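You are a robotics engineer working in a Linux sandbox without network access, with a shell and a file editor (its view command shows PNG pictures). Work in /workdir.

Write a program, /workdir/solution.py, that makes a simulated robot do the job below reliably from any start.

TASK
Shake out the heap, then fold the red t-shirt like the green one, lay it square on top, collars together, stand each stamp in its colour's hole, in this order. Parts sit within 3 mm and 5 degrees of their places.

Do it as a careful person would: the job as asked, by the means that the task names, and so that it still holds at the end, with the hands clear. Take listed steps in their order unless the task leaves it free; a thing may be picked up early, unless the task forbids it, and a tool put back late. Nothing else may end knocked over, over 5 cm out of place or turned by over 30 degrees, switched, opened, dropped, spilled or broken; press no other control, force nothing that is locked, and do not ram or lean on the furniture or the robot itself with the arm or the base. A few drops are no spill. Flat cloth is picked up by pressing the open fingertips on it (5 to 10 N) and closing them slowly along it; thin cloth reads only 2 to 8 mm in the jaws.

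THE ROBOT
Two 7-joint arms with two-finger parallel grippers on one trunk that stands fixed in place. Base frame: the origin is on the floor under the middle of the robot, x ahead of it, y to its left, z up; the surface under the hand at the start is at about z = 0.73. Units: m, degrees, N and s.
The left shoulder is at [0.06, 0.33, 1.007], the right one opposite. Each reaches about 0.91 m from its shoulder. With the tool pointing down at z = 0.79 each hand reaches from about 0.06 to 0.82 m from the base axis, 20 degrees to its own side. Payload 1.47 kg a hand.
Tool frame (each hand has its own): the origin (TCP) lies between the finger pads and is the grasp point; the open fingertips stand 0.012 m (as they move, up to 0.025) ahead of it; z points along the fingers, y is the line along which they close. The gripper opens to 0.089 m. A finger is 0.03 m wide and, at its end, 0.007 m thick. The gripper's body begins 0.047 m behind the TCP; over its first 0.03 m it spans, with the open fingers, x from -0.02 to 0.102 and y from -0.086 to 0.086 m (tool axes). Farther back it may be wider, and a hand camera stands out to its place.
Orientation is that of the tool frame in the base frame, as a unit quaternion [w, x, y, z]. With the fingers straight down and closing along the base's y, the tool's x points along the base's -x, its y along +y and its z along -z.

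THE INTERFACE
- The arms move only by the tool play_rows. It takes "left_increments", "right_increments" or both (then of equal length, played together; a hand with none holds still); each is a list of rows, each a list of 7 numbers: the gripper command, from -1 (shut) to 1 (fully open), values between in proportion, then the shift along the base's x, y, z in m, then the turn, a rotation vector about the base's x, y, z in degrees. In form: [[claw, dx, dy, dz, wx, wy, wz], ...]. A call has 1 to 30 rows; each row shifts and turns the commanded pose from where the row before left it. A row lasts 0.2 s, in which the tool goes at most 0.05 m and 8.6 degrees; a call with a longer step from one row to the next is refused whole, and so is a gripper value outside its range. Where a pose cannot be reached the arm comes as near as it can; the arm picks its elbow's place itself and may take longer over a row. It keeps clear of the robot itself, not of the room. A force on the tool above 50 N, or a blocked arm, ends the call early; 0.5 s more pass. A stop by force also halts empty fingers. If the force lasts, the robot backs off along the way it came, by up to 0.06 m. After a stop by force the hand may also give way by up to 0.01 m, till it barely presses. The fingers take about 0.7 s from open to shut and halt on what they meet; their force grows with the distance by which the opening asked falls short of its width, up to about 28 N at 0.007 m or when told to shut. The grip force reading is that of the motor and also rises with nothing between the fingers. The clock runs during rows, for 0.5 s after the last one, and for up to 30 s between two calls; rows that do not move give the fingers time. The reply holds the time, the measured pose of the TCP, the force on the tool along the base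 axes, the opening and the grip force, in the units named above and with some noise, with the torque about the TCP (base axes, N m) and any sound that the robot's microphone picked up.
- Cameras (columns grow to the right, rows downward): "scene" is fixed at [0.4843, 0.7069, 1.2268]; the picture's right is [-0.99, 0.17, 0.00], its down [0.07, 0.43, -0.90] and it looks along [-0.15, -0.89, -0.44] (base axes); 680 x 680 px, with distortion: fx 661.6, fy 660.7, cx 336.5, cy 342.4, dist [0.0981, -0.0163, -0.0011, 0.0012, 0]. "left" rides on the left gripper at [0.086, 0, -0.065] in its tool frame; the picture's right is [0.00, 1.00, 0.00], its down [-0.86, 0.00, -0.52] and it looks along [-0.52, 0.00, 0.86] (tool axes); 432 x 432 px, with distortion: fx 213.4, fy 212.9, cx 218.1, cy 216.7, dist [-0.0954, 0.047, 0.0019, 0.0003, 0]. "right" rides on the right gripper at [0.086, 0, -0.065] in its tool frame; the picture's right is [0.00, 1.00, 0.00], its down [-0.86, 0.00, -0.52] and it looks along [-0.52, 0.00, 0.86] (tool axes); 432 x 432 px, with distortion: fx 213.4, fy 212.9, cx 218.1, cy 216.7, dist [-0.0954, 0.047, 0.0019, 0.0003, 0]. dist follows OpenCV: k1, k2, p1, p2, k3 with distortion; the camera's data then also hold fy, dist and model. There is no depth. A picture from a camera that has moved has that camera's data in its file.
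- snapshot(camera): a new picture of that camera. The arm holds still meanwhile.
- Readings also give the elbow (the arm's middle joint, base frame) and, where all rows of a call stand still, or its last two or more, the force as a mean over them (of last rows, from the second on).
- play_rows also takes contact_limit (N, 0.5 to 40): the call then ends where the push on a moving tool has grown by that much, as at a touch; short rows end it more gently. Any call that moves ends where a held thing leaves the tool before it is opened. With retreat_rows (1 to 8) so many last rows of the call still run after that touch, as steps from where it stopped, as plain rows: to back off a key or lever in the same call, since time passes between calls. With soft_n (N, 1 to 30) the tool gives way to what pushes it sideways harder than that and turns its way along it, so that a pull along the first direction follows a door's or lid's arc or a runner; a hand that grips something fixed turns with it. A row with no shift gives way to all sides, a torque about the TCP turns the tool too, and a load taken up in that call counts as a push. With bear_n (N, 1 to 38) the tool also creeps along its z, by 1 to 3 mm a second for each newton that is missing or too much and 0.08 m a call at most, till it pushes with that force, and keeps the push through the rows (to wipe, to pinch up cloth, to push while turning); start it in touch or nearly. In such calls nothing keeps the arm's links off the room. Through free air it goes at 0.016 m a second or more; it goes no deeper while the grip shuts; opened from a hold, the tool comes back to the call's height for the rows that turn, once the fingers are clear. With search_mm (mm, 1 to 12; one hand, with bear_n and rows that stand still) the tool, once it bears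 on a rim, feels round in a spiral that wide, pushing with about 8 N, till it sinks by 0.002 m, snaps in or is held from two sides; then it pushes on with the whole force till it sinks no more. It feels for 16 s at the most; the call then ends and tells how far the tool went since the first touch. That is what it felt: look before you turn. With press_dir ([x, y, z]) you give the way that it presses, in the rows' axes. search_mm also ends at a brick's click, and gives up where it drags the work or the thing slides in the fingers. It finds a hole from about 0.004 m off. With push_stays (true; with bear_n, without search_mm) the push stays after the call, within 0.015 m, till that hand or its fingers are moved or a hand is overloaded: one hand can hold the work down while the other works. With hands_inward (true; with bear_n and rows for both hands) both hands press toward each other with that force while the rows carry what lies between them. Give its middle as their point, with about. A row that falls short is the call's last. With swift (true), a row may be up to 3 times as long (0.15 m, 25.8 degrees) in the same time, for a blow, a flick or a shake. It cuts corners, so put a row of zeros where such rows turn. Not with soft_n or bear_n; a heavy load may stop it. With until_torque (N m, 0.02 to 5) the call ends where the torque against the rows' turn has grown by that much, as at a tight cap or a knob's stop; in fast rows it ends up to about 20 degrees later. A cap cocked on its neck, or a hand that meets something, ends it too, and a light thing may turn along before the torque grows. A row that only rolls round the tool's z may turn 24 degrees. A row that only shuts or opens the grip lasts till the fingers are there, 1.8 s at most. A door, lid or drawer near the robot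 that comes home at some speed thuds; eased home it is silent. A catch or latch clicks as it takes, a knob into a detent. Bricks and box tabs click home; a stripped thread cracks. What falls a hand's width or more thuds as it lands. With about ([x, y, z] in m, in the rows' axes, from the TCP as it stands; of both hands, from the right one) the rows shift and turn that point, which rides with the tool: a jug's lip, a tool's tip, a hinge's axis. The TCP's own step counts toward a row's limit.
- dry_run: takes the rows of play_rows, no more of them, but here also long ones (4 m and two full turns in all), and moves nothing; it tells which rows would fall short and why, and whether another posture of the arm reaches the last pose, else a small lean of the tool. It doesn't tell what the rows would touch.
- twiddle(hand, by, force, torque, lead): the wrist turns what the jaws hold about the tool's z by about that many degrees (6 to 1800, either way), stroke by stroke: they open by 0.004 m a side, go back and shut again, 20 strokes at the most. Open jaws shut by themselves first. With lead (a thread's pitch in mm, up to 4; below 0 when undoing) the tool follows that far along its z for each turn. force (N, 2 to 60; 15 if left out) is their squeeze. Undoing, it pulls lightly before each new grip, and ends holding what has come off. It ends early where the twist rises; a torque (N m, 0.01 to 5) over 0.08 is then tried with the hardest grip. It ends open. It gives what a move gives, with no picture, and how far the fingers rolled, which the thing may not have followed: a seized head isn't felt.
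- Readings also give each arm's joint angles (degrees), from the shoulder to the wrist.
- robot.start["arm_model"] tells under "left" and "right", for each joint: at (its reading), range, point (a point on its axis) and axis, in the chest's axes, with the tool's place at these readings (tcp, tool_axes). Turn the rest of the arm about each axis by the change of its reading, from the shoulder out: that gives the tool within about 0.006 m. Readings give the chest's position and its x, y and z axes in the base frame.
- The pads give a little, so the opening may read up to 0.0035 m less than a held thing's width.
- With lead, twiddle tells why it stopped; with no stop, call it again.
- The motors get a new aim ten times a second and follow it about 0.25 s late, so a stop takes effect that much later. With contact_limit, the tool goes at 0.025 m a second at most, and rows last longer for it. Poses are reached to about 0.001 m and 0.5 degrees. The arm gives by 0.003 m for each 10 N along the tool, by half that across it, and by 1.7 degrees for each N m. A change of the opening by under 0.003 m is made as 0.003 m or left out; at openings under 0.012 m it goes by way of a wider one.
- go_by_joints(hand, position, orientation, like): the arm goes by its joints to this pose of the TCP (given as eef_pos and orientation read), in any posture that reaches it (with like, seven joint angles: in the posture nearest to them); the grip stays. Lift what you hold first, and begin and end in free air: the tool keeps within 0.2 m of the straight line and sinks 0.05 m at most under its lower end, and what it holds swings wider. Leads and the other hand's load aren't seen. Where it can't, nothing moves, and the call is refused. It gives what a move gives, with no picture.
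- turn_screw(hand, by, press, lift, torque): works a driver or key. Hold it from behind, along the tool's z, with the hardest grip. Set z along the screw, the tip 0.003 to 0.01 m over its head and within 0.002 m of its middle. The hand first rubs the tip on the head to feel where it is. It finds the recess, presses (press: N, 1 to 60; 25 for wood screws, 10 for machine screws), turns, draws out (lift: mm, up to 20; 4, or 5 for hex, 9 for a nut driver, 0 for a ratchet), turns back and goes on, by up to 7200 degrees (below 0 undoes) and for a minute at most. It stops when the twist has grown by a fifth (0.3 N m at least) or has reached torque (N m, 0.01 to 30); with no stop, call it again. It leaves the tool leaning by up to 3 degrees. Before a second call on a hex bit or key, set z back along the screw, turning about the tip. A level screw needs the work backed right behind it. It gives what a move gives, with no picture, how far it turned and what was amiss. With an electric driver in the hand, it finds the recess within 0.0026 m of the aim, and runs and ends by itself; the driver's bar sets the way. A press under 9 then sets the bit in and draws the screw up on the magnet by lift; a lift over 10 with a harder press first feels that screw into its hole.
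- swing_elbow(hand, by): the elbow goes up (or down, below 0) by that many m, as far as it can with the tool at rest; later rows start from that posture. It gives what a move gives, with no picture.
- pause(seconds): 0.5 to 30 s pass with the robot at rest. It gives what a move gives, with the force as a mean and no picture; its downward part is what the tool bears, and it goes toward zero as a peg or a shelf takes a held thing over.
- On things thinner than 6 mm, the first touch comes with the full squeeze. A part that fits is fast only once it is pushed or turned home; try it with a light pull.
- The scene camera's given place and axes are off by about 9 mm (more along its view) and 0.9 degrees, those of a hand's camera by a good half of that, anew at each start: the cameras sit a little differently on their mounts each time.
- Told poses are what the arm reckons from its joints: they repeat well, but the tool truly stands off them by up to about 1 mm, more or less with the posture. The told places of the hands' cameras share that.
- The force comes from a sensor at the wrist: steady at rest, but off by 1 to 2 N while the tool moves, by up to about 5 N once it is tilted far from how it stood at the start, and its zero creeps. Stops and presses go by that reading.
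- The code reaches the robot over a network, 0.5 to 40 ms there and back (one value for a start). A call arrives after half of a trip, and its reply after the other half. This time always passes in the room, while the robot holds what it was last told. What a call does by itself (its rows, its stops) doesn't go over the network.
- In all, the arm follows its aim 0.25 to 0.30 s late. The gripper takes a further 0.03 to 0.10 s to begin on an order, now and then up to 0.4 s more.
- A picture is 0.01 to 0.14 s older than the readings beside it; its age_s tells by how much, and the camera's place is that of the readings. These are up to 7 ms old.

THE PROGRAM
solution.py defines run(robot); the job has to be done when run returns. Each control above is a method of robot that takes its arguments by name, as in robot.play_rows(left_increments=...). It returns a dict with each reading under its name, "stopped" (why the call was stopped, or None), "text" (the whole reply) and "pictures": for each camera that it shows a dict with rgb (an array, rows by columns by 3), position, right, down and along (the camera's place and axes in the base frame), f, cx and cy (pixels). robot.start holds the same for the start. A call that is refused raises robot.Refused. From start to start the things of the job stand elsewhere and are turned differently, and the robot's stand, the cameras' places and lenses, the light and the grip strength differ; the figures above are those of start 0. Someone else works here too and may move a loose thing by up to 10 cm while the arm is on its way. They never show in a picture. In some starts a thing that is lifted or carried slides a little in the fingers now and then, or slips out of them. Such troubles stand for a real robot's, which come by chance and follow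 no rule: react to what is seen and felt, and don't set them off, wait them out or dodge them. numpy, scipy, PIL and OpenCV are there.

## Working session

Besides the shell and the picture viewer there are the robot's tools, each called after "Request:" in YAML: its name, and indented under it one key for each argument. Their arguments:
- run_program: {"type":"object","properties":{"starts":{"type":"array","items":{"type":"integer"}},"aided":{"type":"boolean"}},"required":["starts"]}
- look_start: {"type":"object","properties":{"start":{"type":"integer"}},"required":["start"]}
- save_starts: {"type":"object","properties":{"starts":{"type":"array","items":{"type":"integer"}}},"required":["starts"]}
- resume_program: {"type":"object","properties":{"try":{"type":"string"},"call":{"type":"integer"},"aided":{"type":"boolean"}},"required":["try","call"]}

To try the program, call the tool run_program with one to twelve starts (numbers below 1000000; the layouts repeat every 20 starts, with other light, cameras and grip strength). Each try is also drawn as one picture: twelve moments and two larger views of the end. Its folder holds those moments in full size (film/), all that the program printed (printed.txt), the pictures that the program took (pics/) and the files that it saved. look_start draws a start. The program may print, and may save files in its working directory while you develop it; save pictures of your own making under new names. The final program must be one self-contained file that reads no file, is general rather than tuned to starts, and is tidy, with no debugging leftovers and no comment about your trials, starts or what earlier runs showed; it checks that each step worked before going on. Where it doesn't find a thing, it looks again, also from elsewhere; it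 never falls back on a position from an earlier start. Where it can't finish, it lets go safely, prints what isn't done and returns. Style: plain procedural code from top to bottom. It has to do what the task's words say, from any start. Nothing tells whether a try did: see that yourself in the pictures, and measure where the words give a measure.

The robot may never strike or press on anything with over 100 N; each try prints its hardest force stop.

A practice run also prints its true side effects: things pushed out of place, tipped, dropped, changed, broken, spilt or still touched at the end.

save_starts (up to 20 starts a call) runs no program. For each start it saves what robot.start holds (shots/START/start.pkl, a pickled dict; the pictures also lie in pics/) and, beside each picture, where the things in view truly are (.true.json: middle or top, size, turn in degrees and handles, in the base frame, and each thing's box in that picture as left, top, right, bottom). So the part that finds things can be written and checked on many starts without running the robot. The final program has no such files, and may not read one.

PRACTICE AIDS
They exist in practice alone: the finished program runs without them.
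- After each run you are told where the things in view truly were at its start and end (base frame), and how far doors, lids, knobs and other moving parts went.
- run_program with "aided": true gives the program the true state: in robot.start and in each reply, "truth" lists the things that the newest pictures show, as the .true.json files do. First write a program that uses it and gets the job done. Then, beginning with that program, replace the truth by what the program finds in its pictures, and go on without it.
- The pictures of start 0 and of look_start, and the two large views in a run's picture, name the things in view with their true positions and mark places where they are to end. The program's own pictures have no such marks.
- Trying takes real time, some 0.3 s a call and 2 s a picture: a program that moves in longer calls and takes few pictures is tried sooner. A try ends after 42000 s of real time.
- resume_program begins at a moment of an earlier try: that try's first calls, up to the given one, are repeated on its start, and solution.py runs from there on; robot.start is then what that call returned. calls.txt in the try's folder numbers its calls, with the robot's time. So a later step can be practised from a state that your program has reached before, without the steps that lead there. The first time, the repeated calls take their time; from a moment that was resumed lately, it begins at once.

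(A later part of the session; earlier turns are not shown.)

```bash
cd /workdir && sed -i "s/if 'PEEK held' in l: held=float(re.search(r'l \\\\\[\\\\s\*(\[-\\\\d.\]+)',last)\[1\])/if 'PEEK held' in l: held=float(re.search(r'[lr] \\\\[\\\\s*([-\\\\d.]+)',last)[1])/" tmp/c32.py && grep -n "PEEK held" tmp/c32.py && python3 tmp/c32.py 014 015
```

```text
10:        if 'PEEK held' in l: held=float(re.search(r'[lr] \[\s*([-\d.]+)',last)[1])
a flip 015_start70  ['-1'] from th 162 m 14.3 s 0.19/0.19 -> m 99.0 s 0.254/0.237 area 0.140 span 0.366
a flip 014_start54  ['-1'] from th 163 m 18.4 s 0.20/0.20 -> m 99.0 s 0.221/0.243 area 0.131 span 0.362
a flip 015_start66  ['-1'] from th 159 m 18.5 s 0.19/0.23 -> m 18.0 s 0.184/0.254 area 0.133 span 0.344
a same 014_start55  ['1'] from th 340 m  3.9 s 0.21/0.20 -> m  8.3 s 0.223/0.243 area 0.142 span 0.366
a same 014_start59  ['1'] from th 337 m  4.1 s 0.20/0.20 -> m  6.1 s 0.192/0.243 area 0.141 span 0.368
a same 014_start56  ['1'] from th 337 m  4.1 s 0.25/0.25 -> m  8.2 s 0.243/0.244 area 0.143 span 0.370
a same 015_start69  ['1'] from th 341 m  4.9 s 0.25/0.21 -> m 11.0 s 0.240/0.251 area 0.142 span 0.362
a same 015_start69  ['1'] from th 341 m  5.0 s 0.20/0.21 -> m  6.5 s 0.201/0.245 area 0.142 span 0.354
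a same 015_start60  ['1'] from th 342 m  5.5 s 0.20/0.21 -> m 12.7 s 0.208/0.238 area 0.137 span 0.359
a same 014_start57  ['1'] from th 338 m  5.6 s 0.25/0.24 -> m 13.9 s 0.242/0.244 area 0.139 span 0.367
a same 015_start63  ['1'] from th 340 m  6.5 s 0.18/0.21 -> m  4.4 s 0.197/0.252 area 0.144 span 0.355
a same 014_start51  ['1'] from th 343 m  6.7 s 0.19/0.20 -> m  9.9 s 0.193/0.245 area 0.137 span 0.359
a same 014_start44  ['1'] from th 340 m  7.5 s 0.25/0.21 -> m 15.4 s 0.237/0.245 area 0.138 span 0.372
a same 014_start56  ['1'] from th 338 m  8.8 s 0.22/0.20 -> m  9.8 s 0.233/0.239 area 0.142 span 0.365
a same 014_start73  ['1'] from th 339 m  8.9 s 0.21/0.23 -> m 10.1 s 0.214/0.248 area 0.140 span 0.362
a same 015_start77  ['1'] from th 336 m 10.2 s 0.20/0.17 -> m 99.0 s 0.210/0.240 area 0.133 span 0.371
a same 014_start41  ['1'] from th 343 m 13.0 s 0.24/0.23 -> m 12.1 s 0.239/0.244 area 0.139 span 0.354
a same 015_start66  ['1'] from th 339 m 13.2 s 0.24/0.21 -> m  8.4 s 0.245/0.245 area 0.145 span 0.364
a same 015_start68  ['1'] from th 342 m 15.2 s 0.19/0.25 -> m 99.0 s 0.206/0.250 area 0.135 span 0.332
a same 014_start42  ['1'] from th 341 m 15.8 s 0.24/0.25 -> m  5.2 s 0.242/0.250 area 0.145 span 0.344
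a same 014_start55  ['1'] from th 334 m 21.2 s 0.23/0.19 -> m  8.3 s 0.242/0.250 area 0.145 span 0.359
a same 014_start42  ['1'] from th 355 m 29.3 s 0.27/0.18 -> m 18.2 s 0.170/0.243 area 0.127 span 0.335
a same 015_start78  ['1'] from th 167 m 20.7 s 0.23/0.15 -> m 13.9 s 0.163/0.238 area 0.128 span 0.357
a same 014_start55  ['1'] from th 247 m  8.3 s 0.22/0.24 -> m 12.5 s 0.226/0.246 area 0.139 span 0.366
a same 014_start55  ['1'] from th 250 m  8.3 s 0.24/0.25 -> m 13.4 s 0.242/0.249 area 0.141 span 0.360
a same 014_start52  ['1'] from th 245 m  8.6 s 0.25/0.17 -> m  6.2 s 0.239/0.246 area 0.144 span 0.364
a same 015_start70  ['1'] from th 246 m  8.8 s 0.25/0.18 -> m 13.4 s 0.240/0.244 area 0.139 span 0.371
a same 015_start65  ['1'] from th 248 m  9.0 s 0.24/0.16 -> m 99.0 s 0.233/0.237 area 0.132 span 0.355
a same 014_start56  ['1'] from th 251 m  9.8 s 0.23/0.24 -> m 11.4 s 0.236/0.243 area 0.142 span 0.365
a same 014_start54  ['1'] from th 247 m  9.9 s 0.25/0.16 -> m 16.8 s 0.244/0.238 area 0.136 span 0.363
a same 014_start73  ['1'] from th 252 m 10.1 s 0.21/0.25 -> m  8.4 s 0.223/0.246 area 0.142 span 0.353
a same 014_start44  ['1'] from th 242 m 10.3 s 0.25/0.20 -> m  6.7 s 0.237/0.247 area 0.143 span 0.361
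a same 014_start41  ['1'] from th 244 m 11.1 s 0.25/0.17 -> m 17.2 s 0.238/0.244 area 0.134 span 0.366
a same 014_start51  ['1'] from th 247 m 11.4 s 0.25/0.17 -> m 11.5 s 0.243/0.241 area 0.141 span 0.354
a same 014_start57  ['1'] from th 251 m 11.4 s 0.24/0.24 -> m 12.9 s 0.240/0.243 area 0.138 span 0.359
a same 014_start56  ['1'] from th 248 m 11.4 s 0.24/0.24 -> m 17.6 s 0.236/0.241 area 0.136 span 0.363
a same 014_start51  ['1'] from th 249 m 11.5 s 0.24/0.24 -> m 99.0 s 0.240/0.241 area 0.135 span 0.355
a same 015_start65  ['1'] from th 247 m 11.6 s 0.25/0.17 -> m 13.3 s 0.241/0.238 area 0.137 span 0.361
a same 014_start41  ['1'] from th 254 m 11.9 s 0.24/0.24 -> m 13.5 s 0.241/0.241 area 0.138 span 0.357
a same 014_start41  ['1'] from th 251 m 12.1 s 0.24/0.24 -> m 11.9 s 0.244/0.242 area 0.140 span 0.356
a same 014_start57  ['1'] from th 253 m 12.3 s 0.24/0.24 -> m 11.4 s 0.240/0.244 area 0.140 span 0.358
a same 014_start55  ['1'] from th 250 m 12.5 s 0.23/0.25 -> m 13.0 s 0.239/0.240 area 0.139 span 0.354
a same 014_start57  ['1'] from th 253 m 12.9 s 0.24/0.24 -> m 14.2 s 0.239/0.243 area 0.137 span 0.356
a same 014_start54  ['1'] from th 251 m 13.0 s 0.23/0.25 -> m 15.5 s 0.225/0.251 area 0.136 span 0.344
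a same 014_start55  ['1'] from th 249 m 13.4 s 0.24/0.25 -> m  8.7 s 0.242/0.248 area 0.143 span 0.357
a same 014_start57  ['1'] from th 254 m 13.9 s 0.24/0.24 -> m 12.3 s 0.245/0.243 area 0.140 span 0.349
a same 014_start57  ['1'] from th 253 m 14.2 s 0.24/0.24 -> m 13.5 s 0.240/0.243 area 0.137 span 0.357
a same 014_start54  ['1'] from th 249 m 16.8 s 0.24/0.24 -> m 12.5 s 0.243/0.239 area 0.138 span 0.360
a same 014_start41  ['1'] from th 251 m 17.2 s 0.24/0.24 -> m 15.2 s 0.243/0.242 area 0.136 span 0.343
a same 015_start72  ['1'] from th 250 m 17.6 s 0.27/0.16 -> m  8.3 s 0.240/0.248 area 0.144 span 0.373
a same 014_start42  ['1'] from th 233 m 17.8 s 0.24/0.25 -> m 17.0 s 0.238/0.251 area 0.136 span 0.345
a same 015_start68  ['1'] from th 247 m 20.8 s 0.25/0.20 -> m 11.1 s 0.236/0.247 area 0.143 span 0.324
a same 014_start54  ['1'] from th 254 m 99.0 s 0.22/0.24 -> m 13.0 s 0.233/0.253 area 0.139 span 0.342
a same 015_start65  ['1'] from th 252 m 99.0 s 0.23/0.24 -> m 99.0 s 0.239/0.234 area 0.132 span 0.352
a same 015_start65  ['1'] from th 255 m 99.0 s 0.24/0.23 -> m 99.0 s 0.238/0.239 area 0.132 span 0.349
a same 015_start66  ['1'] from th 242 m 99.0 s 0.25/0.24 -> m  5.5 s 0.237/0.247 area 0.146 span 0.357
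a same 015_start68  ['1'] from th 248 m 99.0 s 0.21/0.25 -> m 14.1 s 0.198/0.254 area 0.137 span 0.352
a same 015_start70  ['1'] from th 258 m 99.0 s 0.25/0.24 -> m 13.0 s 0.240/0.246 area 0.140 span 0.357
a same 015_start77  ['1'] from th 254 m 99.0 s 0.21/0.24 -> m 99.0 s 0.206/0.241 area 0.132 span 0.363
a same 015_start77  ['1'] from th 255 m 99.0 s 0.21/0.24 -> m 99.0 s 0.207/0.239 area 0.133 span 0.366
a same 015_start77  ['1'] from th 256 m 99.0 s 0.21/0.24 -> m 20.2 s 0.203/0.247 area 0.132 span 0.362
b flip 014_start41  ['1'] from th 342 m  3.0 s 0.21/0.21 -> m 11.1 s 0.246/0.172 area 0.132 span 0.356
b flip 014_start54  ['1'] from th 340 m  3.4 s 0.19/0.21 -> m  9.9 s 0.251/0.157 area 0.134 span 0.352
b flip 014_start51  ['1'] from th 340 m  3.9 s 0.19/0.19 -> m 11.4 s 0.248/0.168 area 0.133 span 0.353
b flip 014_start54  ['1'] from th 336 m  4.1 s 0.24/0.22 -> m 10.1 s 0.242/0.180 area 0.133 span 0.363
b flip 014_start56  ['1'] from th 341 m  5.1 s 0.24/0.21 -> m  5.3 s 0.248/0.178 area 0.140 span 0.354
b flip 014_start41  ['1'] from th 338 m  5.5 s 0.24/0.24 -> m  6.3 s 0.248/0.186 area 0.139 span 0.366
b flip 014_start42  ['1'] from th 336 m  5.6 s 0.24/0.23 -> m  3.4 s 0.253/0.183 area 0.142 span 0.363
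b flip 014_start54  ['1'] from th 337 m  5.7 s 0.20/0.20 -> m  8.7 s 0.243/0.169 area 0.134 span 0.367
b flip 015_start70  ['1'] from th 338 m  6.1 s 0.24/0.23 -> m  8.8 s 0.250/0.182 area 0.137 span 0.356
b flip 015_start72  ['1'] from th 341 m  6.4 s 0.19/0.21 -> m  5.3 s 0.255/0.167 area 0.138 span 0.354
b flip 015_start60  ['1'] from th 336 m  6.6 s 0.22/0.25 -> m  6.9 s 0.251/0.180 area 0.141 span 0.352
b flip 014_start41  ['1'] from th 339 m  7.0 s 0.24/0.24 -> m  5.2 s 0.250/0.179 area 0.140 span 0.357
b flip 015_start65  ['1'] from th 341 m  7.0 s 0.24/0.24 -> m  5.8 s 0.246/0.178 area 0.139 span 0.357
b flip 015_start67  ['1'] from th 339 m  7.2 s 0.25/0.21 -> m  5.1 s 0.253/0.174 area 0.139 span 0.356
b flip 014_start57  ['1'] from th 340 m  8.0 s 0.24/0.20 -> m  6.4 s 0.232/0.175 area 0.136 span 0.358
b flip 014_start52  ['1'] from th 335 m  8.1 s 0.25/0.19 -> m  8.6 s 0.250/0.169 area 0.135 span 0.363
b flip 015_start77  ['1'] from th 338 m  9.2 s 0.24/0.24 -> m  5.4 s 0.247/0.189 area 0.140 span 0.349
b flip 015_start78  ['1'] from th 331 m 10.4 s 0.18/0.27 -> m  3.2 s 0.252/0.201 area 0.146 span 0.337
b flip 014_start44  ['1'] from th 331 m 10.6 s 0.18/0.28 -> m  5.7 s 0.251/0.230 area 0.145 span 0.323
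b flip 014_start73  ['1'] from th 333 m 17.6 s 0.16/0.26 -> m  5.5 s 0.243/0.216 area 0.144 span 0.314
b flip 014_start44  ['1'] from th 342 m 19.6 s 0.23/0.21 -> m 10.3 s 0.247/0.202 area 0.139 span 0.350
b flip 015_start65  ['1'] from th 331 m 24.6 s 0.24/0.20 -> m 11.6 s 0.246/0.168 area 0.131 span 0.362
b flip 015_start72  ['1'] from th 336 m 35.9 s 0.18/0.23 -> m 17.6 s 0.266/0.155 area 0.131 span 0.319
b flip 015_start65  ['1'] from th 170 m 10.7 s 0.20/0.15 -> m  9.0 s 0.239/0.163 area 0.133 span 0.366
b same 015_start68  ['-1'] from th 164 m 21.9 s 0.24/0.19 -> m 20.8 s 0.251/0.197 area 0.135 span 0.325
b same 015_start66  ['-1'] from th 253 m  8.4 s 0.24/0.24 -> m  3.5 s 0.254/0.242 area 0.149 span 0.354
b same 014_start51  ['-1'] from th 249 m  9.9 s 0.19/0.25 -> m  4.2 s 0.252/0.239 area 0.147 span 0.345
b same 015_start69  ['-1'] from th 239 m 10.4 s 0.25/0.25 -> m  9.1 s 0.247/0.237 area 0.140 span 0.357
b same 015_start69  ['-1'] from th 250 m 11.0 s 0.24/0.25 -> m 13.5 s 0.255/0.240 area 0.140 span 0.351
b same 015_start68  ['-1'] from th 249 m 11.1 s 0.24/0.25 -> m  6.3 s 0.247/0.236 area 0.145 span 0.354
b same 015_start60  ['-1'] from th 250 m 12.7 s 0.21/0.24 -> m  5.0 s 0.254/0.239 area 0.147 span 0.341
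b same 015_start70  ['-1'] from th 251 m 13.0 s 0.24/0.25 -> m 17.0 s 0.250/0.239 area 0.135 span 0.361
b same 015_start78  ['-1'] from th 240 m 13.1 s 0.24/0.25 -> m 13.2 s 0.249/0.230 area 0.137 span 0.367
b same 015_start78  ['-1'] from th 242 m 13.2 s 0.25/0.23 -> m 16.3 s 0.246/0.241 area 0.136 span 0.361
b same 015_start65  ['-1'] from th 250 m 13.3 s 0.24/0.24 -> m  5.1 s 0.256/0.237 area 0.147 span 0.342
b same 015_start70  ['-1'] from th 252 m 13.4 s 0.24/0.24 -> m  6.5 s 0.254/0.237 area 0.144 span 0.350
b same 015_start69  ['-1'] from th 239 m 13.5 s 0.25/0.24 -> m 10.4 s 0.246/0.246 area 0.141 span 0.366
b same 015_start78  ['-1'] from th 249 m 13.9 s 0.16/0.24 -> m 13.1 s 0.239/0.248 area 0.139 span 0.362
b same 015_start68  ['-1'] from th 249 m 14.1 s 0.20/0.25 -> m  8.0 s 0.248/0.245 area 0.144 span 0.353
b same 015_start70  ['-1'] from th 236 m 17.0 s 0.25/0.24 -> m 18.2 s 0.250/0.239 area 0.135 span 0.356
b same 015_start66  ['-1'] from th 247 m 18.0 s 0.18/0.25 -> m 99.0 s 0.251/0.241 area 0.147 span 0.318
b same 014_start42  ['-1'] from th 235 m 18.2 s 0.17/0.24 -> m 17.8 s 0.242/0.245 area 0.135 span 0.367
```

```bash
cd /workdir && wc -l src/*.py && cat src/a_head.py src/b_motion.py
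```

```text
   57 src/a_head.py
  267 src/b_motion.py
  206 src/c_see.py
  159 src/d_shirt.py
  447 src/e_cloth.py
  231 src/f_stamps.py
   37 src/g_main.py
 1404 total
"""Shake out a t-shirt, fold it, lay it on the folded one and stand the stamps in their holes.

A hand's state is (x, y, z, yaw, lean x, lean y, opening): the hand's camera looks toward
`yaw`, the fingers close across that direction and point `lean` degrees off straight down.
"""
import time
from itertools import zip_longest

import cv2
import numpy as np
from scipy.ndimage import map_coordinates
from scipy.optimize import least_squares, linear_sum_assignment
from scipy.spatial.distance import cdist
from scipy.spatial.transform import Rotation

HANDS = ('left', 'right')
DOWN = np.diag([-1.0, 1.0, -1.0])
TABLE = 0.73
WIDE = 0.0888
HOME = {'left': (0.44, 0.40, 1.10), 'right': (0.52, -0.27, 1.12)}
CAMERA = np.array([0.086, 0, -0.065])

STRIP_Z = TABLE + 0.024
RING_RADIUS = 0.020
RING_PITCH = 0.0462
STAMP_RADIUS = 0.011
STAMP_HEIGHT = 0.056

# Shares of red, green and blue under white light: the six colours, the tray's card and the table.
COLOURS = ('red', 'orange', 'yellow', 'green', 'blue', 'purple')
TINTS = np.array([(0.572, 0.209, 0.219), (0.551, 0.302, 0.147), (0.475, 0.401, 0.124), (0.270, 0.417, 0.313),
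                  (0.261, 0.303, 0.436), (0.333, 0.233, 0.434), (0.447, 0.345, 0.208)])
WOOD = np.array([0.383, 0.338, 0.279])

state = {}


def unit(v):
    return np.asarray(v, float) / max(np.linalg.norm(v), 1e-9)


def length(v):
    return np.linalg.norm(v, axis=-1)


def angle(v):
    return float(np.degrees(np.arctan2(v[1], v[0])))


def heading(degrees):
    return np.stack([np.cos(np.radians(degrees)), np.sin(np.radians(degrees))], -1)


def wrap(degrees):
    return (degrees + 180) % 360 - 180


# ---------------------------------------------------------------- moving

def at(xy=None, z=None, yaw=None, lean=None, width=None):
    """A hand's state; what is left out stays as it was."""
    s = np.full(7, np.nan)
    for place, value in ((slice(0, 2), xy), (2, z), (3, yaw), (slice(4, 6), lean), (6, width)):
        if value is not None:
            s[place] = value
    return s


def filled(first, *changes):
    """The states that follow from a first one by a series of changes."""
    states = [first]
    for change in changes:
        states.append(np.where(np.isnan(change), states[-1], change))
    return np.array(states)


def frame(s):
    lean = Rotation.from_rotvec(s[..., [5, 4, 4]] * [1, -1, 0], degrees=True)
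    return (lean * Rotation.from_rotvec(s[..., 3:4] * [0, 0, 1], degrees=True)).as_matrix() @ DOWN


def reading(hand, name):
    return np.array(state['reply'][hand + '_' + name], float)


def tool_axes(hand):
    return Rotation.from_quat(np.roll(reading(hand, 'orientation'), -1)).as_matrix()


def measured(hand, near):
    """The state that the hand reads, with the opening and the nearest yaw of `near`."""
    axes = tool_axes(hand)
    lean = unit(axes[:2, 2]) * np.degrees(np.arccos(np.clip(-axes[2, 2], -1, 1)))
    level = Rotation.from_rotvec([-lean[1], lean[0], 0], degrees=True).apply(axes[:, 0])
    return np.array([*reading(hand, 'eef_pos'), near[3] + wrap(angle(-level) - near[3]), *lean, near[6]])


def call(name, **arguments):
    state['reply'] = getattr(state['robot'], name)(**arguments)
    return state['reply']


def go(*legs, **options):
    """Moves along straight legs, each {hand: state}; tells whether the end was reached.

    A leg may also give its least number of `rows`, or the longest `step` of a row.
    """
    hands = [h for h in HANDS if any(h in leg for leg in legs)]
    track = {h: [state['aim'][h]] for h in hands}
    for leg in legs:
        ends = {h: filled(track[h][-1], leg.get(h, at())) for h in hands}
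        step = leg.get('step', 0.048)
        need = max(max(length((b - a)[:3]) / step, length((b - a)[3:6]) / (160 * max(step, 0.048))) for a, b in ends.values())
        rows = max(leg.get('rows', 1), int(np.ceil(need)))
        for h, (a, b) in ends.items():
            track[h] += list(np.linspace(a, b, rows + 1)[1:])
    for first in range(0, len(track[hands[0]]) - 1, 30):
        part = {h: np.array(track[h][first:first + 31]) for h in hands}
        rows = {}
        for h, s in part.items():
            turns = Rotation.from_matrix(frame(s[1:]) @ frame(s[:-1]).transpose(0, 2, 1)).as_rotvec(degrees=True)
            rows[h + '_increments'] = np.c_[np.clip(2 * s[1:, 6] / WIDE - 1, -1, 1), np.diff(s[:, :3], axis=0), turns].tolist()
        reply = call('play_rows', **rows, **options)
        short = bool(reply['stopped']) or 'out of reach' in reply['text']
        for h, s in part.items():
            nearest = s[np.argmin(length(s[:, :3] - reading(h, 'eef_pos')))]
            state['aim'][h] = measured(h, nearest) if short else s[-1]
        if short:
            return False
    return True


def shoulder(hand):
    return np.array(state['model'][hand]['point'][0]) + state['chest']


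def reach_lean(hand, xy, z):
    """The least lean, away from the shoulder or toward it, at which the arm reaches a place with ease."""
    away = np.asarray(xy) - shoulder(hand)[:2]
    leans = np.arange(-30.0, 65.0)
    cos, sin = heading(leans).T
    out = length(away) - 0.076 * cos - 0.247 * sin
    wrist = np.hypot(out, z - shoulder(hand)[2] + 0.247 * cos - 0.076 * sin)
    return unit(away) * leans[np.argmin(np.maximum(wrist - 0.61, 0) + np.maximum(0.16 - out, 0) + 1e-5 * np.abs(leans))]


# ---------------------------------------------------------------- choosing postures

TOOL_BALLS = np.array([[0, 0, -0.25], [0, 0, -0.17], [0, 0, -0.10], [0, 0.045, -0.06], [0, -0.045, -0.06], [0.088, 0, -0.078],
                       [-0.036, 0, -0.085], [0, 0, 0]])
BALL_RADII = np.array([0.08, 0.065, 0.06, 0.08, 0.06, 0.05, 0.05, 0.045, 0.045, 0.042, 0.03, 0.03, 0.03, 0.028, 0.025])
ELBOW_TO_WALL = 0.14
ARM_TO_ARM = 0.01
SWIVELS = (0, 14, -14, 28, -28, 42, -42, 58, -58)
SWING = np.array([0.06, 0.15, 0.3, 0.5, 0.7, 0.85, 0.94, 1.0])
CLEAR_Z = TABLE + 0.14


def arm_pose(hand, joints):
    """For many sets of joint angles: the TCP, the tool's axes and each joint's point and axis."""
    model = state['model'][hand]
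    axes, origin = np.tile(np.eye(3), (len(joints), 1, 1)), np.tile(state['chest'], (len(joints), 1))
    points, directions = [], []
    for point, axis, change in zip(np.array(model['point']), np.array(model['axis']), (joints - model['at']).T):
        points.append(axes @ point + origin)
        directions.append(axes @ axis)
        axes = axes @ Rotation.from_rotvec(np.outer(change, axis), degrees=True).as_matrix()
        origin = points[-1] - axes @ point
    return axes @ model['tcp'] + origin, axes @ np.array(model['tool_axes']).T, np.stack(points, 1), np.stack(directions, 1)


def step_toward(hand, joints, states):
    """One least-norm step of the joints toward the states, as the robot's own solver takes it."""
    tcp, axes, points, directions = arm_pose(hand, joints)
    jacobian = np.concatenate([np.cross(directions, tcp[:, None] - points), directions], 2)
    error = np.c_[states[:, :3] - tcp, Rotation.from_matrix(frame(states) @ axes.transpose(0, 2, 1)).as_rotvec()]
    push = np.linalg.solve(jacobian.transpose(0, 2, 1) @ jacobian + 1e-4 * np.eye(6), error[..., None])
    return joints + np.clip(np.degrees(jacobian @ push)[..., 0], -30, 30)


def postures(hand, states, swivels):
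    """The joint angles that reach the states with the elbow swung aside by so many degrees."""
    signs = np.array([1, 1, 1] if hand == 'right' else [-1, 1, -1])
    bearings = np.array([angle(s[:2] - shoulder(hand)[:2]) for s in states])
    joints = np.tile([0.0, 10, 0, 105, 0, 85, 0], (len(states), 1))
    joints[:, 0], joints[:, 6] = signs[0] * bearings, signs[0] * wrap(bearings + 180 - states[:, 3])
    for _ in range(6):
        joints = step_toward(hand, joints * [1, 1, 0, 1, 1, 1, 1], states)
    line = arm_pose(hand, joints)[2][:, 5] - shoulder(hand)
    swing = Rotation.from_rotvec(line * (swivels / length(line))[:, None], degrees=True)
    upper = (swing * Rotation.from_euler('ZYZ', signs * joints[:, :3], degrees=True)).as_euler('ZYZ', degrees=True)
    upper = signs * wrap(np.where(np.abs(wrap(upper[:, :1] - bearings[:, None])) > 90, upper * (1, -1, 1) + (180, 0, 180), upper))
    for rounds in range(9):
        joints = step_toward(hand, np.c_[upper, joints[:, 3:]] if rounds < 5 else joints, states)
    return wrap(joints)


def arm_balls(hand, joints):
    """Balls that cover the arm, and the room (m) left to the wall, the table, the robot's own parts and the arm's limits."""
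    tcp, axes, points, directions = arm_pose(hand, joints)
    top, elbow, wrist = points[:, 1], points[:, 3], points[:, 5]
    links = np.stack([(top + elbow) / 2, elbow, elbow - 0.06 * directions[:, 3], (2 * elbow + wrist) / 3, (elbow + 2 * wrist) / 3,
                      wrist - 0.045 * directions[:, 5], wrist + 0.045 * directions[:, 5]], 1)
    balls = np.concatenate([links, tcp[:, None] + TOOL_BALLS @ axes.transpose(0, 2, 1)], 1)
    low, high = np.array(state['model'][hand]['range']).T
    return balls, np.min([(balls[..., 1] - BALL_RADII).min(1) - state['wall'],
                          (balls[..., 2] - BALL_RADII)[:, :-1].min(1) - TABLE,
                          (length(balls[..., :2]) - BALL_RADII).min(1),
                          (length(balls[:, 9:, :2] - shoulder(hand)[:2]) - BALL_RADII[9:]).min(1) - 0.06,
                          0.003 * (np.minimum(joints - low, high - joints).min(1) - 5),
                          0.643 - length(wrist - top)], 0)


def rehearse_swing(hand, start, end):
    """The balls along the joints' straight ways between postures, and the least room on each way."""
    start, end = np.broadcast_arrays(start, end)
    balls, room = arm_balls(hand, (start + (end - start) * SWING[:, None, None]).reshape(-1, 7))
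    balls, room = balls.reshape(len(SWING), len(start), -1, 3), room.reshape(len(SWING), -1)
    first, tips = arm_pose(hand, start)[0], balls[:, :, -1]
    astray = length(tips - first - (tips[-1] - first) * SWING[:, None, None])
    height = (balls[..., 2] - BALL_RADII).min(2) - TABLE - STAMP_HEIGHT
    sinking = np.minimum(first[:, 2], tips[-1, :, 2]) - tips[..., 2]
    return list(balls), np.min([room + 0.01 * (1 - SWING[:, None]), 0.2 - astray, height, 0.045 - sinking], (0, 1))


def home(hand):
    """The state and the posture in which a hand waits."""
    s = at(HOME[hand][:2], HOME[hand][2], 180, (0, 0), WIDE)
    return s, postures(hand, s[None], np.zeros(1))[0]


def clear_of_work(hand, s):
    """The state near `s` from which a hand can swing home."""
    return np.r_[s[0], np.clip(s[1], HOME[hand][1] - 0.68, HOME[hand][1] + 0.68), max(s[2], CLEAR_Z), s[3:]]


def rehearse(hand, ways):
    """Tries each way with the arm's model, from several postures, with the swings to it and home again.

    Gives for each trial: the way's number, the first posture, the balls along it and the least room.
    """
    number = np.repeat(np.arange(len(ways)), len(SWIVELS))
    states = np.array([[*way, clear_of_work(hand, way[-1])] for way in ways])[number]
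    first = joints = postures(hand, states[:, 0], np.tile(SWIVELS, len(ways)))
    coming, room = rehearse_swing(hand, reading(hand, 'joint angles'), first)
    track = []
    for a, b in zip(states.transpose(1, 0, 2), states.transpose(1, 0, 2)[1:]):
        steps = int(max(length((b - a)[:, :3]).max() / 0.1, length((b - a)[:, 3:6]).max() / 24)) + 1
        for quarter in np.array_split(np.linspace(a, b, 4 * steps + 1)[1:], 4):
            for between in quarter:
                before, joints = joints, step_toward(hand, joints, between)
                singular = np.hypot(np.sin(np.radians(joints[:, 1])), np.cos(np.radians(joints[:, 2])))
                room = np.min([room, 0.005 * (20 - np.abs(joints - before).max(1)), 0.15 * (singular - 0.2)], 0)
            balls, free = arm_balls(hand, joints)
            room = np.min([room, free, 0.5 * (balls[:, 1, 1] - state['wall'] - ELBOW_TO_WALL)], 0)
            track.append(balls)
    leaving, free = rehearse_swing(hand, joints, home(hand)[1])
    # The left arm comes first and leaves last.
    if hand == 'left':
        track = coming + coming[-1:] * len(SWING) + track + track[-1:] * len(SWING) + leaving
    else:
        track = coming[:1] * len(SWING) + coming + track + leaving + leaving[-1:] * len(SWING)
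    return number, first, np.stack(track, 1), np.minimum(room, free)


def best_plan(ways, costs=None):
    """Of each hand's possible ways (rows of states, all equally long) the roomiest set.

    Gives its room and {hand: (way, first posture)}; a hand without ways keeps still.
    """
    trials = {}
    for h in HANDS:
        if h in ways:
            number, first, balls, room = rehearse(h, ways[h])
            worth = np.minimum(room, 0.04) + 0.05 * room - 2e-5 * np.abs(first - reading(h, 'joint angles'))[:, :3].max(1)
            worth -= (np.asarray(costs[h])[number] if costs else 0) + (room < 0)
            ranks = np.argsort(np.argsort(-worth.reshape(-1, len(SWIVELS)), 1), 1).ravel()
            keep = np.argsort(0.01 * ranks - worth)[:70 if len(ways) == 2 else 300]
            trials[h] = number[keep], first[keep], balls[keep], room[keep], worth[keep]
        else:
            trials[h] = None, None, arm_balls(h, reading(h, 'joint angles')[None])[0][None], np.ones(1), np.zeros(1)
    left, right = trials['left'], trials['right']
    gaps = np.inf
    for a, b in zip_longest(left[2].swapaxes(0, 1), right[2].swapaxes(0, 1), fillvalue=min(left[2], right[2], key=np.size)[:, 0]):
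        gaps = np.minimum(gaps, cdist(a.reshape(-1, 3), b.reshape(-1, 3)))
    gaps = gaps.reshape(len(left[2]), len(BALL_RADII), len(right[2]), -1) - BALL_RADII - BALL_RADII[:, None, None]
    apart = gaps.min((1, 3)) - ARM_TO_ARM
    worth = left[4][:, None] + right[4] + np.minimum(apart, 0.04) + 0.05 * apart - (apart < 0)
    picks = dict(zip(HANDS, np.unravel_index(np.argmax(worth), worth.shape)))
    room = min(apart[picks['left'], picks['right']], *(trials[h][3][picks[h]] for h in HANDS))
    state['worth'] = worth.max()
    return room, {h: (np.array(ways[h][trials[h][0][picks[h]]]), trials[h][1][picks[h]]) for h in ways}


def swing(hand, s, joints):
    """Takes an arm by its joints to a state; tells whether it got there in the posture asked."""
    try:
        reply = call('go_by_joints', hand=hand, position=s[:3].tolist(), like=joints.tolist(),
                     orientation=np.roll(Rotation.from_matrix(frame(s)).as_quat(), 1).tolist())
    except state['robot'].Refused:
        return False
    s = np.r_[s[:6], state['aim'][hand][6]]
    state['aim'][hand] = measured(hand, s) if reply['stopped'] else s
    return not reply['stopped'] and length(reading(hand, 'elbow') - arm_pose(hand, joints[None])[2][0, 3]) < 0.03


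def begin_plan(plan):
    """Sets the fingers and swings the arms to the first states of their ways."""
    openings = {h: at(width=way[0, 6]) for h, (way, _) in plan.items() if abs(way[0, 6] - state['aim'][h][6]) > 0.003}
    if openings:
        go(openings)
    return all(swing(h, plan[h][0][0], plan[h][1]) for h in HANDS if h in plan)


def go_home(*hands):
    """Lifts the hands clear of the table and swings the arms home, the right one first."""
    clear = {h: clear_of_work(h, state['aim'][h]) for h in hands}
    if any(length(s - state['aim'][h]) > 0.005 for h, s in clear.items()):
        go({h: at(z=s[2]) for h, s in clear.items()}, clear)
    for hand in sorted(hands, reverse=True):
        for z in (TABLE + 0.22, TABLE + 0.3, HOME[hand][2]):
            if swing(hand, *home(hand)):
                break
            go({hand: at(z=z)})
```

```bash
cd /workdir && cat src/c_see.py
```

```text
# ---------------------------------------------------------------- seeing

def snapshot(hand):
    picture = dict(state['robot'].snapshot(camera=hand)['pictures'][hand])
    picture['told'] = np.array(picture['position']), np.array([picture['right'], picture['down'], picture['along']])
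    picture['white'] = state['white'].get(hand)
    return corrected(picture, state['mount'][hand])


def corrected(picture, mount):
    """The picture with its camera put right by a shift (m) and a turn (rad) in the camera's axes."""
    place, axes = picture['told']
    return dict(picture, place=place + mount[:3] @ axes, axes=Rotation.from_rotvec(mount[3:]).as_matrix() @ axes)


def project(picture, xy, z):
    """The pixels (column, row) at which places show; far off the picture where they can't."""
    xy = np.asarray(xy, float)
    seen = (np.concatenate([xy, np.broadcast_to(z, xy.shape[:-1])[..., None]], -1) - picture['place']) @ picture['axes'].T
    depth = np.maximum(seen[..., 2], 1e-3)
    x, y = seen[..., 0] / depth, seen[..., 1] / depth
    k1, k2, p1, p2, k3 = picture['dist']
    r2 = x * x + y * y
    gain = 1 + r2 * (k1 + r2 * (k2 + r2 * k3))
    u = picture['cx'] + picture['f'] * (x * gain + 2 * p1 * x * y + p2 * (r2 + 2 * x * x))
    v = picture['cy'] + picture['fy'] * (y * gain + p1 * (r2 + 2 * y * y) + 2 * p2 * x * y)
    return np.where((r2 < 3)[..., None], np.stack([u, v], -1), -1e4)


def unproject(picture, pixels, z):
    """The places at height z that pixels show."""
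    lens = np.array([[picture['f'], 0, picture['cx']], [0, picture['fy'], picture['cy']], [0, 0, 1]])
    flat = cv2.undistortPoints(np.asarray(pixels, float).reshape(-1, 1, 2), lens, np.array(picture['dist'], float))[:, 0]
    rays = np.c_[flat, np.ones(len(flat))] @ picture['axes']
    return picture['place'][:2] + rays[:, :2] * (z - picture['place'][2]) / rays[:, 2:]


def colours_at(picture, xy, z):
    """The colours that a picture shows at a two-dimensional array of places."""
    pixels = project(picture, xy, z).astype(np.float32)
    return cv2.remap(picture['rgb'].astype(np.float32), pixels[..., 0], pixels[..., 1], cv2.INTER_LINEAR)


def grid(low, high, step):
    return np.stack(np.meshgrid(np.arange(low[0], high[0], step), np.arange(low[1], high[1], step), indexing='ij'), -1)


def leanings(rgb, white):
    """How far each colour departs from the table's toward each of the tints."""
    balanced = np.asarray(rgb) / white + 0.01
    return (balanced / balanced.sum(-1, keepdims=True) - WOOD) @ (TINTS - WOOD).T / length(TINTS - WOOD)


def dye(picture, places, z, colour):
    """How strongly (0 to 1) a picture shows a colour at each of the places."""
    toward = leanings(colours_at(picture, places, z), picture['white'])
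    own = toward[..., COLOURS.index(colour)]
    return np.clip(own / 0.1 - 0.5, 0, 1) * (own == toward.max(-1))


def shows(picture, places, z, colour):
    return dye(picture, places, z, colour) > 0.55


def patches(mask):
    """The connected parts of a mask, the largest first."""
    count, labels, stats, _ = cv2.connectedComponentsWithStats(mask.astype(np.uint8))
    return [labels == 1 + k for k in np.argsort(-stats[1:, cv2.CC_STAT_AREA])[:12]]


def ring_scores(picture, around, span, step, blur):
    """For the places near a place: how much whiter it is just outside a ring about them than inside it."""
    reach = step * round(0.025 / step)
    off = (length(grid((-reach, -reach), (reach + step / 2,) * 2, step)) - RING_RADIUS) / blur
    edge = off * np.exp(-off ** 2 / 2) * (off < (reach - RING_RADIUS) / blur)
    edge /= np.where(edge > 0, edge[edge > 0].sum(), -edge[edge < 0].sum())
    places = grid(np.array(around) - span - reach, np.array(around) + span + reach, step)
    view = colours_at(picture, places, STRIP_Z)
    scores = cv2.filter2D(np.sqrt(view.min(-1) / max(np.percentile(view.min(-1), 98), 1)), -1, edge)
    scores[cv2.erode(view.max(-1), np.ones(edge.shape)) == 0] = 0
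    inner = slice(len(edge) // 2, -(len(edge) // 2))
    return places[inner, inner], scores[inner, inner]


def ring_near(picture, guess):
    """The middle of the coloured ring that lies on white near a place, or None."""
    places, scores = ring_scores(picture, guess, 0.012, 0.0004, 0.0012)
    weights = np.maximum(scores - 0.85 * scores.max(), 0) + 1e-12
    middle = np.average(places.reshape(-1, 2), 0, weights.ravel())
    rays = np.array([RING_RADIUS - 0.003, RING_RADIUS + 0.003])[:, None, None] * heading(np.arange(0, 360, 2))
    inside, outside = colours_at(picture, middle + rays, STRIP_Z).min(-1).reshape(2, 18, 10).mean(-1)
    return middle if np.sum(outside > 1.15 * inside + 1) >= 15 else None


def find_rings(picture, around, span):
    """The row of six rings near a place: {colour: middle} and the strip's white, or None."""
    step = 0.002
    places, scores = ring_scores(picture, around, span, step, 0.002)
    peaks = np.argwhere((scores == cv2.dilate(scores, np.ones((11, 11)))) & (scores > 0.05))
    best, row = 0.05, None
    for a in peaks:
        for b in peaks[np.abs(length(peaks - a) * step / (5 * RING_PITCH) - 1) < 0.09]:
            cells = np.linspace(a, b, 6)
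            weakest = map_coordinates(scores, cells.T, order=1).min()
            if weakest > best:
                best, row = weakest, places[0, 0] + cells * step
    if row is None or sum(ring_near(picture, middle) is not None for middle in row) < 4:
        return None
    between = (row[1:] + row[:-1])[:, None] / 2 + np.outer((-0.014, 0.014), heading(angle(row[-1] - row[0]) + 90))
    white = np.median(colours_at(picture, between, STRIP_Z), (0, 1))
    tints = np.median(colours_at(picture, row[:, None] + 0.016 * heading(np.arange(0, 360, 20)), STRIP_Z), 1)
    order = linear_sum_assignment(leanings(tints, white).T[:6], maximize=True)[1]
    return dict(zip(COLOURS, row[order])), white


def look(hand, target, z, distance, turn=0):
    """A picture of a place from above, past the fingers, or None.

    The hand is turned by `turn` from the arm's easiest yaw, as far as the arm allows.
    """
    away = unit(np.asarray(target) - shoulder(hand)[:2])
    sight = np.array([-np.sin(np.radians(15)), 0, np.cos(np.radians(15))])
    ways, costs = [], []
    for extra in (0, -20, 20, -45, 45):
        for lean in (0, -12, 12, 24, 36):
            yaw = angle(away) + 180 + turn + extra
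            s = at((0, 0), 0, yaw, lean * away - 15 * heading(yaw), WIDE)
            s[:3] = np.r_[target, z] - frame(s) @ (distance * sight + CAMERA)
            ways.append(s[None])
            costs.append(2e-4 * abs(extra) + 5e-4 * abs(lean))
    room, plan = best_plan({hand: ways}, {hand: costs})
    note('look', hand, target, room, plan[hand][0][0], plan[hand][1].round())
    if room < 0:
        return None
    picture = snapshot(hand) if begin_plan(plan) and go({hand: at(), 'rows': 2}) else None
    go_home(hand)
    return picture


def strip_middle():
    return np.mean(list(state['rings'].values()), 0)


def tray_pose():
    """The tray's middle, and the direction of its row of holes from purple to red."""
    row = angle(state['rings']['red'] - state['rings']['purple'])
    return np.r_[strip_middle() + 0.117 * heading(row - 90), row]


def find_tray():
    """Looks for the tray's row of rings, from one place after another."""
    targets = [(0.42, -0.22), (0.42, -0.05), (0.60, -0.22), (0.35, -0.30), (0.55, 0.10)]
    for target in ([strip_middle()] if 'rings' in state else []) + targets:
        picture = look('right', target, STRIP_Z, 0.42)
        found = picture and find_rings(picture, target, 0.35)
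        if found:
            rings, state['white']['right'] = found
            for colour, guess in rings.items():
                middle = ring_near(picture, guess)
                rings[colour] = guess if middle is None else middle
            state['rings'] = rings
            return dict(picture, white=found[1])
    return None


def beside_tray():
    """The middle of the table's part beyond the tray, where the stamps wait."""
    return strip_middle() + (0.24, -0.13)


def find_wall():
    """The y at which the table ends on the right."""
    picture = look('right', beside_tray(), TABLE, 0.42)
    if picture is None:
        return state['wall']
    places = grid(beside_tray() - (0.08, 0.45), beside_tray() + (0.08, 0), 0.002)
    view = colours_at(picture, places, TABLE) / picture['white']
    return places[0, np.argmax(np.mean(view[..., 0] > 1.18 * view[..., 2], 0) > 0.5), 1]


def calibrate(hand):
    """Finds how a hand's camera truly sits, from the rings as seen from several sides."""
    sightings = []
    for aside, distance, turn in ((0.02, 0.52, 0), (0, 0.25, -90), (0, 0.25, 90), (0.16, 0.36, -30), (-0.14, 0.36, -30)):
        picture = look(hand, strip_middle() + (0, aside), STRIP_Z, distance, turn if hand == 'right' else -turn)
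        found = picture and find_rings(picture, strip_middle(), 0.25)
        if found:
            state['white'][hand] = found[1]
            middles = [ring_near(picture, guess) for guess in found[0].values()]
            sightings += [(picture, k, project(picture, middle, STRIP_Z)) for k, middle in enumerate(middles) if middle is not None]
    if len(sightings) < 20:
        return False

    def errors(guess):
        off = [project(corrected(picture, guess[:6]), guess[6 + 2 * k:8 + 2 * k], STRIP_Z) - pixel for picture, k, pixel in sightings]
        return np.r_[np.ravel(off), 0.4 * guess[:6] / np.repeat([0.005, 0.008], 3)]

    fit = least_squares(errors, np.r_[state['mount'][hand], np.ravel(list(state['rings'].values()))], x_scale=0.001)
    note('calibrate', hand, len(sightings), fit.x[:6], np.std(fit.fun), fit.x[6:8], fit.x[-2:])
    if np.std(fit.fun) > 0.8:
        return False
    state['mount'][hand] = fit.x[:6]
    state['rings'] = dict(zip(COLOURS, fit.x[6:].reshape(6, 2)))
    return True
```

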